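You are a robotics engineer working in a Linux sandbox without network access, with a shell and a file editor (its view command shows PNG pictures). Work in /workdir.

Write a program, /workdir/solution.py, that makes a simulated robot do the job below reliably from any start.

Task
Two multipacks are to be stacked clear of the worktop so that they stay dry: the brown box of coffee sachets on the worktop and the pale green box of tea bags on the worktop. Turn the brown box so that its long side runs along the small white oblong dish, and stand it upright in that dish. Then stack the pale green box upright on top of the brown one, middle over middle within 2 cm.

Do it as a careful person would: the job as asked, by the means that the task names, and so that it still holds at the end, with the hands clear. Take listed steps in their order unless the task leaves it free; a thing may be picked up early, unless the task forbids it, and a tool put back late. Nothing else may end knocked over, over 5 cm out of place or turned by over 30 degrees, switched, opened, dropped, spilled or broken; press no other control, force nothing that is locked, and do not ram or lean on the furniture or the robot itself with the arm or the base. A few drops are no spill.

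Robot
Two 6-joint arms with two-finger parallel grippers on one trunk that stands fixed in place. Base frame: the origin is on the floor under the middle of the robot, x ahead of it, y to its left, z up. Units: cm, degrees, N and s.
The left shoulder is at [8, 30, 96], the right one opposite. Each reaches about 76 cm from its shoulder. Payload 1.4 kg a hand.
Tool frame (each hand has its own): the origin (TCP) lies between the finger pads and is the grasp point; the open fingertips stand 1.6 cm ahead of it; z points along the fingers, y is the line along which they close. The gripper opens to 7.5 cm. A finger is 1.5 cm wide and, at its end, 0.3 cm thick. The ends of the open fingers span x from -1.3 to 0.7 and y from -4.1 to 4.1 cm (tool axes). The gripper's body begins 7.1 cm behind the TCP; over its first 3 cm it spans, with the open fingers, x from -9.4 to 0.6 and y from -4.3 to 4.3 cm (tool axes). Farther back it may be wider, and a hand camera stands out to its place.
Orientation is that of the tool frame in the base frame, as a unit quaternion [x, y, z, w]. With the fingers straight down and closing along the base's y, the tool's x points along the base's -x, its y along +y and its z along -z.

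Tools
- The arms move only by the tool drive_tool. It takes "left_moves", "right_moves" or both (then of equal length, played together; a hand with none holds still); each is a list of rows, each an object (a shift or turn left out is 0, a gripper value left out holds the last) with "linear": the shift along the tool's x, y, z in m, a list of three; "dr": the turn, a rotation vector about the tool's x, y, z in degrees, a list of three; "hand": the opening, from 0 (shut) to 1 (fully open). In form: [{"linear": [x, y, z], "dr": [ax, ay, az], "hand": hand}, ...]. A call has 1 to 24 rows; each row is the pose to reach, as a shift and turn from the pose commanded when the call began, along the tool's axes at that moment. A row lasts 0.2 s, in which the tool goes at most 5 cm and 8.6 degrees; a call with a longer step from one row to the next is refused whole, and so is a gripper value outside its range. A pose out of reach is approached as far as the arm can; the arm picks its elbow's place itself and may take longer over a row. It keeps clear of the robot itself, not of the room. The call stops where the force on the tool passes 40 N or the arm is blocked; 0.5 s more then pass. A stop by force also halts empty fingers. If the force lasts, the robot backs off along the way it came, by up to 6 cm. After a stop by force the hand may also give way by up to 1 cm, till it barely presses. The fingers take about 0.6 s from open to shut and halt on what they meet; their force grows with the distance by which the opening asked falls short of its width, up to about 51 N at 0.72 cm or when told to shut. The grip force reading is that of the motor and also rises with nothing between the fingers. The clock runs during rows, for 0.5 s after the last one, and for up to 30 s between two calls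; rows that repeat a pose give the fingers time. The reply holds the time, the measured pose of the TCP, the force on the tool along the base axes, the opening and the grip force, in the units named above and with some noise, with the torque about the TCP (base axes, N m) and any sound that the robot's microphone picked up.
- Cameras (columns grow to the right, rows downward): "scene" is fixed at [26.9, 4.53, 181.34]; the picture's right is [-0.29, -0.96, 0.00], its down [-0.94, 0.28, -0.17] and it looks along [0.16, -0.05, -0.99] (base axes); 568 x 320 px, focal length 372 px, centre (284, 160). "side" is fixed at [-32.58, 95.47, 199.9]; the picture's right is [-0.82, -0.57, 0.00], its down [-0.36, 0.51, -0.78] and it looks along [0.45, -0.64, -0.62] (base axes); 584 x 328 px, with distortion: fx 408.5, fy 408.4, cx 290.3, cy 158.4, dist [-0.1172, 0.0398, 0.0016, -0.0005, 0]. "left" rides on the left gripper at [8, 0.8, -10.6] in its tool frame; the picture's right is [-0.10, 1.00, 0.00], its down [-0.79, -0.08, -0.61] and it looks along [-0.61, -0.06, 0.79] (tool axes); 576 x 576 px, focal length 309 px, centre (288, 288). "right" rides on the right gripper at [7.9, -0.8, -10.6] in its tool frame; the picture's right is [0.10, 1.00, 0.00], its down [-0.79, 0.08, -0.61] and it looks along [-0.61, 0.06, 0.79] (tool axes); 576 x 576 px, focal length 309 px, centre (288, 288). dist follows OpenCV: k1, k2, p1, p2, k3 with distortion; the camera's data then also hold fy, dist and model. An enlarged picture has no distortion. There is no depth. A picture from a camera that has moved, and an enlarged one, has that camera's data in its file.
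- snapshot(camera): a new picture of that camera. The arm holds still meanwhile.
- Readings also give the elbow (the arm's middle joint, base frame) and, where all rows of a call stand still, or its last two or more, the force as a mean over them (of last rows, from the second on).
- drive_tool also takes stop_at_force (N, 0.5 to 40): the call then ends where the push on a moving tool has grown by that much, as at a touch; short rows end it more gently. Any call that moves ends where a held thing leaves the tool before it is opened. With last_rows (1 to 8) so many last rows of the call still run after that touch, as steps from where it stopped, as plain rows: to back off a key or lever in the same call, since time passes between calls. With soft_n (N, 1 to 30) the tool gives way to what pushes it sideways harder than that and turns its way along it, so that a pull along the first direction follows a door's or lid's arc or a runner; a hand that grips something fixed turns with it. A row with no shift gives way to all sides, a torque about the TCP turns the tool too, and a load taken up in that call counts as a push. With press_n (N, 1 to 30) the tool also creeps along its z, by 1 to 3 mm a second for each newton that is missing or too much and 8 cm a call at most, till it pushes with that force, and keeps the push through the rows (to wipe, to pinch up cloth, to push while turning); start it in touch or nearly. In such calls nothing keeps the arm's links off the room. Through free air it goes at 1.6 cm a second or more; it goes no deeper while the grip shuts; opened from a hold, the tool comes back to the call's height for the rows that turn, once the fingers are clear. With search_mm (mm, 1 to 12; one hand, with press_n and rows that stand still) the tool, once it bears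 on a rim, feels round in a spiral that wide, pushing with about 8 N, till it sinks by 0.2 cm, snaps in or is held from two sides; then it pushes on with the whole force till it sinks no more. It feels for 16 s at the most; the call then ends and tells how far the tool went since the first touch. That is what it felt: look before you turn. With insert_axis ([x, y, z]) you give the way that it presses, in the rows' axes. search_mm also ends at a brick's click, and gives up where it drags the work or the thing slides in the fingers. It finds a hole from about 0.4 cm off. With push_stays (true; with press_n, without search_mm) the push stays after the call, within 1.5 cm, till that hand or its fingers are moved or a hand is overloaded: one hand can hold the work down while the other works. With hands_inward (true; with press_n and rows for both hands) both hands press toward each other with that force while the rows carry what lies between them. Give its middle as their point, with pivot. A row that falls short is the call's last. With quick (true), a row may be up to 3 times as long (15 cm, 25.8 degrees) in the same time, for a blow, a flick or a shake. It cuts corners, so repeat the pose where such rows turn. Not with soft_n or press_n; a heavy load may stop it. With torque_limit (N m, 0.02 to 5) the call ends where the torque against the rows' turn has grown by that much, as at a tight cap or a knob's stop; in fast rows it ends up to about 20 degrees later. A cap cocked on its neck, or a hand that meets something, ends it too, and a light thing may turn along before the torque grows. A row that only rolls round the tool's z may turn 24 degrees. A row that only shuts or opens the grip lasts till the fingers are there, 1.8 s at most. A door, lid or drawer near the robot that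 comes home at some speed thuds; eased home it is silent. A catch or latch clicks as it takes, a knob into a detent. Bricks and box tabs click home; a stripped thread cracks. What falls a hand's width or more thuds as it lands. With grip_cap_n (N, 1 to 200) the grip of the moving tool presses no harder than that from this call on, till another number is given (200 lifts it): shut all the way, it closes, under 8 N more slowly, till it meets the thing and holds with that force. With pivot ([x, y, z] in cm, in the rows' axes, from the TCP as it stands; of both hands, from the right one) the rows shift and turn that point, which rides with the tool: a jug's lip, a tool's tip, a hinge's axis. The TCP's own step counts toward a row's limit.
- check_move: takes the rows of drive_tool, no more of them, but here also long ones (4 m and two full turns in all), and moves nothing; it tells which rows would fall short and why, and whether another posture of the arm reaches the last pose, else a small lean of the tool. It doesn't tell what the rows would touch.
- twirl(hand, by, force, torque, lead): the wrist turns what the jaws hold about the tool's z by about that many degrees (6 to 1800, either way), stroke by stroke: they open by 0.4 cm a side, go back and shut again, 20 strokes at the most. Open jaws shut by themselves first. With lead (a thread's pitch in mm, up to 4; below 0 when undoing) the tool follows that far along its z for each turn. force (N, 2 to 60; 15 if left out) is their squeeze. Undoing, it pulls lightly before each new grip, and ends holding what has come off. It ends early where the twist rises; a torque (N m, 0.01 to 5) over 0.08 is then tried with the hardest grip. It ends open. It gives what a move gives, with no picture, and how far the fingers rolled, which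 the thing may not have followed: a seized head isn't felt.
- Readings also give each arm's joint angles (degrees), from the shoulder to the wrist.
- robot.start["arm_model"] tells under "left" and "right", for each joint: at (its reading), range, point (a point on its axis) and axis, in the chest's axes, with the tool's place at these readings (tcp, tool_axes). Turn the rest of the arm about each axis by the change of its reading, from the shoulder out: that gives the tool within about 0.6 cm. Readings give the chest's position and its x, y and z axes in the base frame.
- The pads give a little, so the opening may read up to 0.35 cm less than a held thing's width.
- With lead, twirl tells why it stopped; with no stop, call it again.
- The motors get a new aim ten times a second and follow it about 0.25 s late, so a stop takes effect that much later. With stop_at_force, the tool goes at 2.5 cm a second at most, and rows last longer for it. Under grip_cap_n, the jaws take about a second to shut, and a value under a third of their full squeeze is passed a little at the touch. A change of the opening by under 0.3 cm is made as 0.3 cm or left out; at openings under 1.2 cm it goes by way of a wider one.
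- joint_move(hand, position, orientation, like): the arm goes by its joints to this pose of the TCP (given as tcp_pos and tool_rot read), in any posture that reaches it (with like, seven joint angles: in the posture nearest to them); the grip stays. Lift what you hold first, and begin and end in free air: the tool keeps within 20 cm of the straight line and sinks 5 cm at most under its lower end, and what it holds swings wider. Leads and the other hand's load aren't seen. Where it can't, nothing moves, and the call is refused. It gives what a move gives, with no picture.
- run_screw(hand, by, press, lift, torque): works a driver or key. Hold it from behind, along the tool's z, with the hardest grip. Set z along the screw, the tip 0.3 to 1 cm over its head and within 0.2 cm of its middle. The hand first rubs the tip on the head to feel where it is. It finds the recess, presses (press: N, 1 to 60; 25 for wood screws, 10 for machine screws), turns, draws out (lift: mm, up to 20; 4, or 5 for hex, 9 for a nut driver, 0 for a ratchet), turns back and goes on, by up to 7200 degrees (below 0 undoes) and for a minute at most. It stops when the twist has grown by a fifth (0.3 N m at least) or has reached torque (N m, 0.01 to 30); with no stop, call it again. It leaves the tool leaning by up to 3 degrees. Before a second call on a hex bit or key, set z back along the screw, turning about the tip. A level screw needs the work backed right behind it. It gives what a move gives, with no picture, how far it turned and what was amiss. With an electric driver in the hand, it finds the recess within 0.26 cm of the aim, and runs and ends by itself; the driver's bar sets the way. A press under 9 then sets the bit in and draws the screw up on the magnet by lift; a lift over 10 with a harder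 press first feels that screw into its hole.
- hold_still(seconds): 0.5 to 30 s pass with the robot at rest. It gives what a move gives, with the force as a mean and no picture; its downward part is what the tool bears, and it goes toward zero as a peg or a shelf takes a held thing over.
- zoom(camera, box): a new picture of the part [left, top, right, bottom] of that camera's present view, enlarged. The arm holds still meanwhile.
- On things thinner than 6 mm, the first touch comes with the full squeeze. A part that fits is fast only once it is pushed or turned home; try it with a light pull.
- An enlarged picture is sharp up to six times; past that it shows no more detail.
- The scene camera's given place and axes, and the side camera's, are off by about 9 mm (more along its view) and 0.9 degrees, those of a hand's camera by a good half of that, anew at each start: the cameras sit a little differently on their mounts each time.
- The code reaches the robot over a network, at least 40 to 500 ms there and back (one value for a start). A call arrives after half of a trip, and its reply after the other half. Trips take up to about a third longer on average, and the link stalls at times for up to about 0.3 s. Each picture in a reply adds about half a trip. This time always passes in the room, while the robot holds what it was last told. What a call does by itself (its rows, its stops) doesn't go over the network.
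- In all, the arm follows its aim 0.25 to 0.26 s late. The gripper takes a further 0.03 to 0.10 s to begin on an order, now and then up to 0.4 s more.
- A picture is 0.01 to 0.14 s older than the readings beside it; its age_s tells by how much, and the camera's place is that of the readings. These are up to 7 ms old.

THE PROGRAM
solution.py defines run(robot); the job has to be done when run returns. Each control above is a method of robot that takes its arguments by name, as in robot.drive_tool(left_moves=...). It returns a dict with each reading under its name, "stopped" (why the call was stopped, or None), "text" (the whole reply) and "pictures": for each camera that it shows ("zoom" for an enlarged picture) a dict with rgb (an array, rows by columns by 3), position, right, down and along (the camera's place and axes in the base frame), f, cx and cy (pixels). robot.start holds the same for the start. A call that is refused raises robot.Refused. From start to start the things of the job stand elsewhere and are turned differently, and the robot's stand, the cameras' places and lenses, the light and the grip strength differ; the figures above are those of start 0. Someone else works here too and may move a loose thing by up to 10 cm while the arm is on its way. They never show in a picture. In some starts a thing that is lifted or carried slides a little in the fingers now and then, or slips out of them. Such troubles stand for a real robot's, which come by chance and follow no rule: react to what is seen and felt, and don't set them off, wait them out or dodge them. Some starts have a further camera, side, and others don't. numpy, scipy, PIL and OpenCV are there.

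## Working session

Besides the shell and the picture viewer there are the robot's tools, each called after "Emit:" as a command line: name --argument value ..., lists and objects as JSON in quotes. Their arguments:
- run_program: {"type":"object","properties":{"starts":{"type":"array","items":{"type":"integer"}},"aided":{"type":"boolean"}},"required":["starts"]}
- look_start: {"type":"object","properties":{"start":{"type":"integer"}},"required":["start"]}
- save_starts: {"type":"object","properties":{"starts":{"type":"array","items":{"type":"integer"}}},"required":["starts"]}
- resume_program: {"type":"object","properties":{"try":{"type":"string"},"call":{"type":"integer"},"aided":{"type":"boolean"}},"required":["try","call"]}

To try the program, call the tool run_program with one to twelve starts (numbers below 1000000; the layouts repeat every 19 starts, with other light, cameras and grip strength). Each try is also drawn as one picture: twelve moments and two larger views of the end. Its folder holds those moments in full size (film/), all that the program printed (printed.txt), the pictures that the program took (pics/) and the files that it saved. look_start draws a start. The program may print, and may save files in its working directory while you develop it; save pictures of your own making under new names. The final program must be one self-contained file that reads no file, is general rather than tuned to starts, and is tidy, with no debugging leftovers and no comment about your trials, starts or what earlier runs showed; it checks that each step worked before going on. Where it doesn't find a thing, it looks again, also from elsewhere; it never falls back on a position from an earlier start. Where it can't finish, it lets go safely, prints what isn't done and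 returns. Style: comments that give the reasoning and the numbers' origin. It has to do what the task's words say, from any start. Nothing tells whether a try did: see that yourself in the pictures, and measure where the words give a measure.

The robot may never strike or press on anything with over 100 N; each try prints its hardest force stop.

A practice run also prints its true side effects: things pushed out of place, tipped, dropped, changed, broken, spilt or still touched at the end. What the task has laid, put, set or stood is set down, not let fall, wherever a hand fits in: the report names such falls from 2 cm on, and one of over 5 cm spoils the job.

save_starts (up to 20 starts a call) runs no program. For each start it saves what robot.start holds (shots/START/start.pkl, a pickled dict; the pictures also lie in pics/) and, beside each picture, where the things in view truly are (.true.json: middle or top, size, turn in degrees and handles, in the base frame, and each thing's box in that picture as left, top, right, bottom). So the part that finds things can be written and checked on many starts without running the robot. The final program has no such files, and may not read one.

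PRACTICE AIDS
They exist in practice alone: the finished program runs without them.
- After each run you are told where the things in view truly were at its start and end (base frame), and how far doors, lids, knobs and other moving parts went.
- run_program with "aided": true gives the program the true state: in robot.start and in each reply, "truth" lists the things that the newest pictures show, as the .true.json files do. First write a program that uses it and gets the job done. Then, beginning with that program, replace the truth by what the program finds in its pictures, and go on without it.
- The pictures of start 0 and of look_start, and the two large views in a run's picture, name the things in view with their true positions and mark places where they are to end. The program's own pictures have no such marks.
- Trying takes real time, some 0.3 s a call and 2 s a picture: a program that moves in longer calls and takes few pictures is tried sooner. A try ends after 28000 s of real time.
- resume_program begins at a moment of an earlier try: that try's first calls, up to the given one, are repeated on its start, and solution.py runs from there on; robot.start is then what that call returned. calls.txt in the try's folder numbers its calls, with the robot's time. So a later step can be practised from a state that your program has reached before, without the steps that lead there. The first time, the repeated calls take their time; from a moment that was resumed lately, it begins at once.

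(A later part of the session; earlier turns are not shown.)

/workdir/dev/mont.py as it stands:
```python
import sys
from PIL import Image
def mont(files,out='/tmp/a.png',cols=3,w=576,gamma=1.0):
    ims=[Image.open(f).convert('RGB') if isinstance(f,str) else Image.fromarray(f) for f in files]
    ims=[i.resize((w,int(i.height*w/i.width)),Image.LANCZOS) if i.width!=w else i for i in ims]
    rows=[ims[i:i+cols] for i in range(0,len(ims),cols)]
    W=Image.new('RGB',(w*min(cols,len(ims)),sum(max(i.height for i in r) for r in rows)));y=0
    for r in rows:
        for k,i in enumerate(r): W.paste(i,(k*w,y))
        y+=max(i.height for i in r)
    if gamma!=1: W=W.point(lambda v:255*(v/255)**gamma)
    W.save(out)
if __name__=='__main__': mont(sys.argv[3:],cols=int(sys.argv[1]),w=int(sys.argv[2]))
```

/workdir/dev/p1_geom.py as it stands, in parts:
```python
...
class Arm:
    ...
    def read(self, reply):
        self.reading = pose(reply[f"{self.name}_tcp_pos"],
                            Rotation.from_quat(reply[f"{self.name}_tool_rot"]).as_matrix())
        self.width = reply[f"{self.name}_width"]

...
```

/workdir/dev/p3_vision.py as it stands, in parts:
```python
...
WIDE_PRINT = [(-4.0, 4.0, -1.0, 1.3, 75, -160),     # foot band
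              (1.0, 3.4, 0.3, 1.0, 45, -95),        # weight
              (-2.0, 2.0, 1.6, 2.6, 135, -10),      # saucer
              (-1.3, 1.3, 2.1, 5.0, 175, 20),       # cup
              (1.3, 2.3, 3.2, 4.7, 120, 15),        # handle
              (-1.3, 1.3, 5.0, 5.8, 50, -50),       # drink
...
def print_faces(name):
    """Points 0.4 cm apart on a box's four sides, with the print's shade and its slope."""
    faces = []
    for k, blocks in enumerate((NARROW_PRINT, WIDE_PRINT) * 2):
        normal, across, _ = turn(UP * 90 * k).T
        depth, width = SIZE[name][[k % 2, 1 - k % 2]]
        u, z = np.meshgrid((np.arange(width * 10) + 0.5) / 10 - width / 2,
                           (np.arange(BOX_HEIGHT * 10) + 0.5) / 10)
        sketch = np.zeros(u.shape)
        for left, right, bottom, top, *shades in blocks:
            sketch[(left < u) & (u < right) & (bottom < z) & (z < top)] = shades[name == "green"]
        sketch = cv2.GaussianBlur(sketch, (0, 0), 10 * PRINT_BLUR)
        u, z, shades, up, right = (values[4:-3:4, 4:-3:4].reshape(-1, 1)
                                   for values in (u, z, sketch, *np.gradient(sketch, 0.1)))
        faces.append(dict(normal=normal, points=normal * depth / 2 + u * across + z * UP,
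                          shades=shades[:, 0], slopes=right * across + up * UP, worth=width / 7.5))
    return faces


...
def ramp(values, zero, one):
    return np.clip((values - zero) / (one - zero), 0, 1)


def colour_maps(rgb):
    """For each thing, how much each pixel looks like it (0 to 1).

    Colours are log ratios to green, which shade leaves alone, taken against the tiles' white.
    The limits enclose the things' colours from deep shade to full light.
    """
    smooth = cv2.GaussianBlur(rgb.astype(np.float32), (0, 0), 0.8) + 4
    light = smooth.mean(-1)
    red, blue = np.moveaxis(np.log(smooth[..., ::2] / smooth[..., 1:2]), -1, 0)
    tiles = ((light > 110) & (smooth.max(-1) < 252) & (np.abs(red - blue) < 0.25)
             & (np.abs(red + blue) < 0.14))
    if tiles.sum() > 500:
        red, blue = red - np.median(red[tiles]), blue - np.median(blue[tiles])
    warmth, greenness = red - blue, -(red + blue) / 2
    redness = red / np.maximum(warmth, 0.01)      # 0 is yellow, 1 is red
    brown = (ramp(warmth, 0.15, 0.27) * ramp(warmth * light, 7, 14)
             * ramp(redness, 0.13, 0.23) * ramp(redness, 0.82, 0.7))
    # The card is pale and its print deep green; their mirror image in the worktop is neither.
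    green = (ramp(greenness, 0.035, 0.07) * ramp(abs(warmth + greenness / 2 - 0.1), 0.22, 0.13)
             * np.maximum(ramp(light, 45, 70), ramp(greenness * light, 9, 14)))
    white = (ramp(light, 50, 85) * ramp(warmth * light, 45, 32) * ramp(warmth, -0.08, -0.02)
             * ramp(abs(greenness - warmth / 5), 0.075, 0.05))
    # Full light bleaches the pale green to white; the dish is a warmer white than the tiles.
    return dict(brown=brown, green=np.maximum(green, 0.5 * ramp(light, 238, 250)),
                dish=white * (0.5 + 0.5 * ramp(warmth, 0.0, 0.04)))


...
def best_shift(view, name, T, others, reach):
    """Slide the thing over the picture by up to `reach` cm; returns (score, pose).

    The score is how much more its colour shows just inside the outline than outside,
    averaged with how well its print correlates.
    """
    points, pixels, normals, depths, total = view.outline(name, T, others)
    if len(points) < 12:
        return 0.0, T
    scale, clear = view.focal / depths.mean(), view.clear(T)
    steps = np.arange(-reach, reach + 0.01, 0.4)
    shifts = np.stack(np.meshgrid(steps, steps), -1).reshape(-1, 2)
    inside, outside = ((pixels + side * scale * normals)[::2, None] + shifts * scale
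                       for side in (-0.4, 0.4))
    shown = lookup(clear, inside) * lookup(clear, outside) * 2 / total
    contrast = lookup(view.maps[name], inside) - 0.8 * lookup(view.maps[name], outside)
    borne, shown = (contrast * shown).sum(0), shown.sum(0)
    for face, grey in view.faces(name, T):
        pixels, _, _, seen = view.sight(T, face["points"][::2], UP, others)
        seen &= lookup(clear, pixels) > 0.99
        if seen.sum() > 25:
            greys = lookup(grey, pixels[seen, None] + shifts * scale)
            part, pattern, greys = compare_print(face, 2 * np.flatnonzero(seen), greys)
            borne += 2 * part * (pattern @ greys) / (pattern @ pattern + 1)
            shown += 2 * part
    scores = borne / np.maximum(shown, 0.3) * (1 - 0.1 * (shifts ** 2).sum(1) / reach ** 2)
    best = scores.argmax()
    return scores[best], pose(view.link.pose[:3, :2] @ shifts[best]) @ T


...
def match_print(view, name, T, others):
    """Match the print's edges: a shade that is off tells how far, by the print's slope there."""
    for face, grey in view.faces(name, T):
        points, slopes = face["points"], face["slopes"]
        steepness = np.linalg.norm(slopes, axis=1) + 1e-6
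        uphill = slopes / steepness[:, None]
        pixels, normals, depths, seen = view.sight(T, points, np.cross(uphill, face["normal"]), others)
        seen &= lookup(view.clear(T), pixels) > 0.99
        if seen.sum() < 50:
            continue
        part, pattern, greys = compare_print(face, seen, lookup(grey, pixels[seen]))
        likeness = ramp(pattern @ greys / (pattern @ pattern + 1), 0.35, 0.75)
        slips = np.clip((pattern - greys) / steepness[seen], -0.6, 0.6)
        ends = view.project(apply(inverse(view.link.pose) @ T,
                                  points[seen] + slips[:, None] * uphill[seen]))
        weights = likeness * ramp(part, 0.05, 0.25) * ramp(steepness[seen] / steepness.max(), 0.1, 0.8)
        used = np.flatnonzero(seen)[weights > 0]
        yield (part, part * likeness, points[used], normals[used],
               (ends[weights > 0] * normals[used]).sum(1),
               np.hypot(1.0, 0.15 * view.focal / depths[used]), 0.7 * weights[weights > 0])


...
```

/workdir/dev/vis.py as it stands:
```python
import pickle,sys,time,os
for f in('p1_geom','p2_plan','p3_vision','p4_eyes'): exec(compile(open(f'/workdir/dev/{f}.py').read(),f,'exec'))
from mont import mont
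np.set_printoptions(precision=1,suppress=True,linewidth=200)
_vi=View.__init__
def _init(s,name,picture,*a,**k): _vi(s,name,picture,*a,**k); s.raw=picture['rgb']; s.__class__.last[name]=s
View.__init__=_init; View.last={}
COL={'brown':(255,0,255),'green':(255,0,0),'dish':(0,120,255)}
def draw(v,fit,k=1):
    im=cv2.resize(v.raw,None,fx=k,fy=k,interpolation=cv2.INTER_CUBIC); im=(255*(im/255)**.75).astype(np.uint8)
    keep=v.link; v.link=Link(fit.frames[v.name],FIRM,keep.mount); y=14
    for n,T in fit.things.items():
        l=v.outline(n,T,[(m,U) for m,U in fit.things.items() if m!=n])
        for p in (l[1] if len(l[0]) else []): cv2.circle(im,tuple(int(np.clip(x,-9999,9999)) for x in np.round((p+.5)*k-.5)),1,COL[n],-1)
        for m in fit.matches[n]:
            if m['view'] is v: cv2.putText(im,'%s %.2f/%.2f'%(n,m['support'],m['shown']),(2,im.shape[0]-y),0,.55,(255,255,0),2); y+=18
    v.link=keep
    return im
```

View /tmp/a.png

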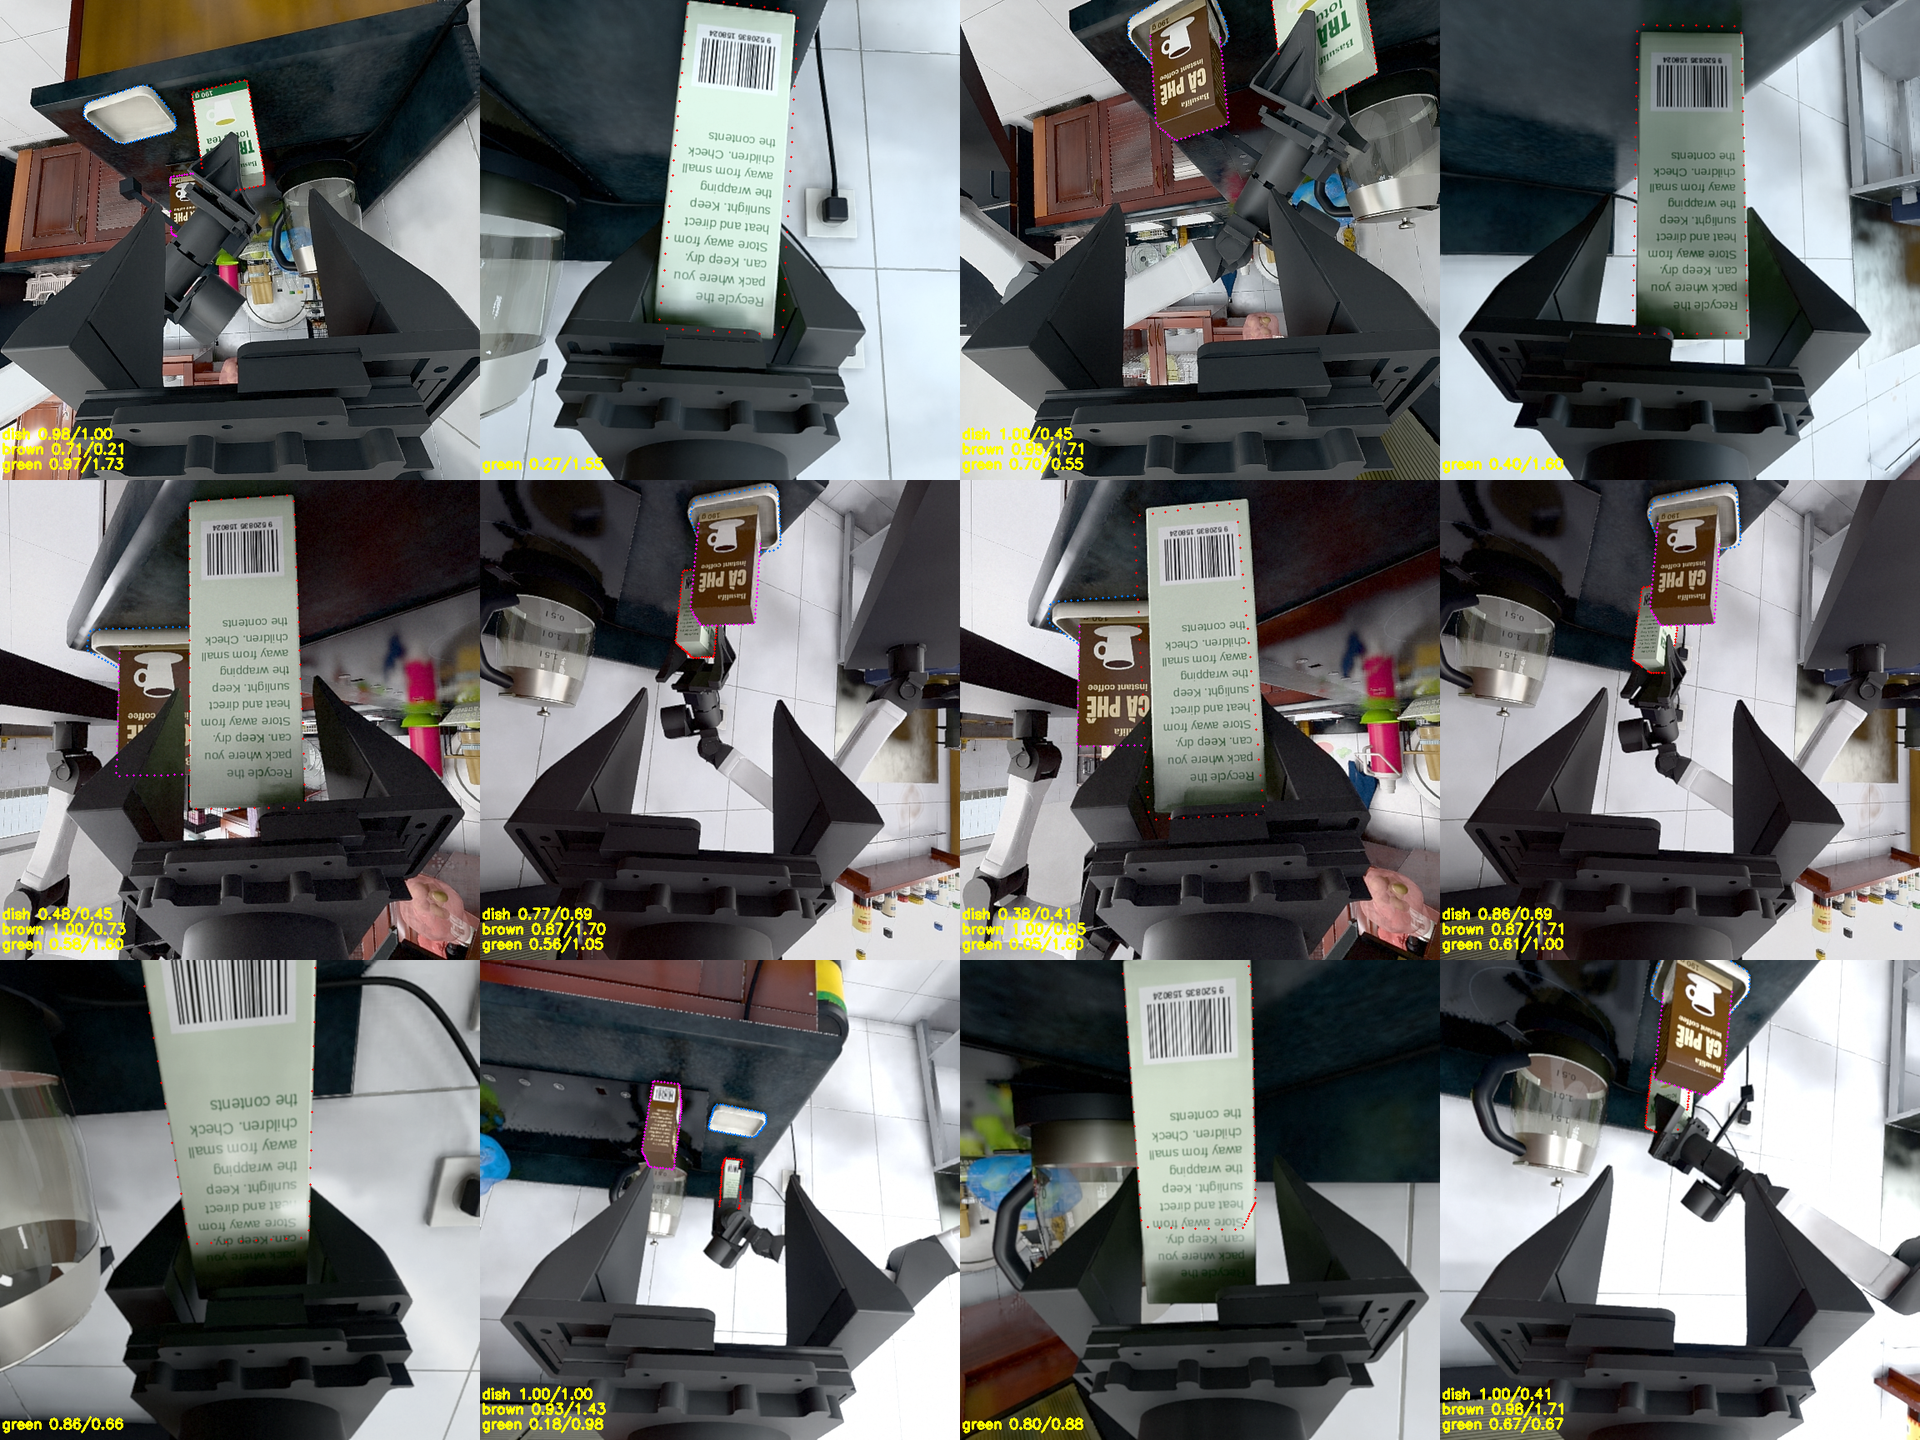

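```bash
cd /workdir/dev; python3 - <<'EOF'
s=open('p3_vision.py').read()
s=s.replace('''        u, z, shades, up, right = (values[4:-3:4, 4:-3:4].reshape(-1, 1)
''','''        # The hand's shadow falls on a narrow face's upper half and drowns its small print.
        last_row = -3 if blocks is WIDE_PRINT else 62
        u, z, shades, up, right = (values[4:last_row:4, 4:-3:4].reshape(-1, 1)
''')
s=s.replace('ramp(light, 45, 70)','ramp(light, 32, 55)').replace('if seen.sum() < 50:','if seen.sum() < 40:').replace('if seen.sum() > 25:','if seen.sum() > 20:')
open('p3_vision.py','w').write(s)
EOF
export OMP_NUM_THREADS=1; time (python3 t_eyes.py 004_start0 004_start7 005_start2 > /tmp/o1 & python3 t_eyes.py 005_start5 005_start6 005_start1 >/tmp/o2; wait); cat /tmp/o1 /tmp/o2
```

```text
0  0 survey 6.8s b:lrs g:lrs d:lrs g[-0.3 -0.2 -0. ] -0 b[-0.4 -0.2 -0.2] 0 d[-0.3 -0.2 -0.2] -0
7  0 survey 6.7s b:lrs g:lrs d:lrs g[0.  0.3 0.1] 1 b[0.3 0.3 0. ] 0 d[0.1 0.1 0.1] 1
7 19 grip   0.2s b:l   g:lr? d:l   g[0.1 0.3 0.1] 0 b[ 0.1  0.2 -0. ] -1 d[-0.   0.3  0. ] 1
2  0 survey 7.6s b:lrs g:lrs d:lrs g[0.6 0.5 0. ] 0 b[ 0.6  0.7 -0. ] 0 d[0.5 0.5 0. ] -0
2 15 lift   0.9s b:lr  g:lr  d:r?  g[0.6 0.3 0.1] -0 b[0.6 0.3 0. ] 1 d[0.4 0.8 0.1] 0
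2 16 hover  0.3s b:r   g:lrs d:rs  green rel [-0.   0.3  0.2] yaw -4.3 lean 4.0/6
2 17 down   0.2s b:r   g:lr  d:r   green rel [ 0.4  0.6 -0.1] yaw -5.6 lean 1.9/5
2 18 left   0.2s b:r   g:lrs d:rs  green rel [0.2 0.  0.1] yaw -6.4 lean 2.1/0
rms [1.2 1.8 1.4] max [4.3 6.3 2.4]
5  0 survey 7.7s b:lrs g:lr  d:lrs g[-0.1 -0.2 -0.1] 1 b[ 0.3 -0.1 -0.2] 0 d[ 0.2 -0.2  0. ] 0
5  3 lift   0.2s b:r   g:l?  d:r   g[ 0.2 -0.3 -0.1] 1 b[ 0.2 -0.1 -0.2] 0 d[ 0.3 -0.2 -0. ] 0
5  5 down   0.2s b:r   g:lr  d:r   g[-0.4 -1.1  0.6] 1 b[ 0.3 -0.1 -0.2] 0 d[ 0.3 -0.3 -0. ] 0
5  6 left   0.2s b:rs  g:lr  d:rs  g[-0.4 -1.   0.6] 1 b[ 0.3 -0.1 -0.1] 0 d[ 0.2 -0.2  0.1] 0
5  8 at     2.1s b:lr  g:r   d:lr  g[ 3.7  4.2 -0.1] -33 b[ 0.4 -0.3 -0.2] -0 d[ 0.1 -0.1  0.1] 1
5  9 lift   0.2s b:lr  g:r   d:l   g[ 3.6  4.2 -0.1] -33 b[ 0.5 -0.5 -0.2] -1 d[0.2 0.  0.1] 0
5 10 hover  1.0s b:lr  g:?   d:ls  g[3.6 4.2 0. ] -33 b[ 0.2 -0.5 -0.1] -1 d[ 0.1 -0.1 -0. ] 0
5 11 down   0.2s b:lr  g:    d:l   g[3.6 4.2 0. ] -33 b[ 0.1 -0.5 -0.2] 0 d[ 0.1 -0.   0. ] 0
5 12 left   1.2s b:lrs g:?   d:ls  g[3.6 4.2 0. ] -33 b[ 0.1 -0.1  0.1] 0 d[ 0.1 -0.1 -0. ] 1
5 13 pre    2.9s b:rs  g:r?  d:rs  g[-1.7 -5.3  0.1] 47 b[ 0.1 -0.1 -0.1] 0 d[ 0.1 -0.1  0. ] 1
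5 14 at     0.2s b:lr  g:r   d:r   g[-1.8 -5.6  0.3] 47 b[ 0.1 -0.2 -0.1] 0 d[ 0.2 -0.1 -0. ] 0
5 15 lift   0.2s b:lr  g:r   d:r   g[-2.1 -6.2  0.4] 47 b[ 0.2 -0.1 -0.1] -0 d[ 0.2 -0.  -0. ] 0
5 17 down   2.6s b:lr  g:r   d:lr  brown rel [ 1.4  2.2 -1.2] yaw 0.7 lean 1.5/3
5 19 pre    2.4s b:rs  g:lr? d:rs  g[-0.4 -0.3  0.5] -1 b[ 0.2  0.2 -0.4] 1 d[ 0.   0.1 -0.1] 0
6  0 survey 9.3s b:lrs g:lrs d:lrs g[-0.2  0.4 -0. ] -1 b[-0.3  0.5 -0.1] -0 d[-0.2  0.6 -0.1] -1
6 10 hover  0.3s b:rs  g:ls  d:r   green rel [ 0.8 -0.8  0.3] yaw -0.6 lean 0.4/0
1  0 survey 7.8s b:lrs g:lrs d:lrs g[0.  0.1 0.1] 1 b[-0.   0.1  0.1] 0 d[-0.  -0.   0.1] -1
1  2 at     3.8s b:?   g:lr  d:l   g[-0.1  0.2  0.1] -0 b[-0.   0.2  0. ] 0 d[-0.1 -0.  -0. ] -1
1  3 lift   0.2s b:l   g:?   d:l   g[-0.2 -1.3  3.3] 18 b[-0.   0.1  0. ] 1 d[-0.1  0.  -0. ] -1
1  4 hover  0.3s b:ls  g:?   d:ls  g[-0.4 -6.7  3.2] -42 b[-0.   0.1  0. ] 1 d[-0.1  0.  -0. ] -2
rms [4.8 6.9 3.8] max [14.  22.3 12. ]
real	0m55.229s
user	1m31.636s
sys	0m0.580s
```

```bash
cd /workdir/dev; export OMP_NUM_THREADS=1; (OUT=/tmp/b1.png SHOW="10" python3 t_eyes.py 005_start6; OUT=/tmp/b2.png SHOW="16" python3 t_eyes.py 005_start2) >/dev/null &  OUT=/tmp/b3.png SHOW="5 8" python3 t_eyes.py 005_start5 >/dev/null; wait; python3 mont.py 1 1920 /tmp/b1.png /tmp/b2.png /tmp/b3.png
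```

```text
(no output)
```

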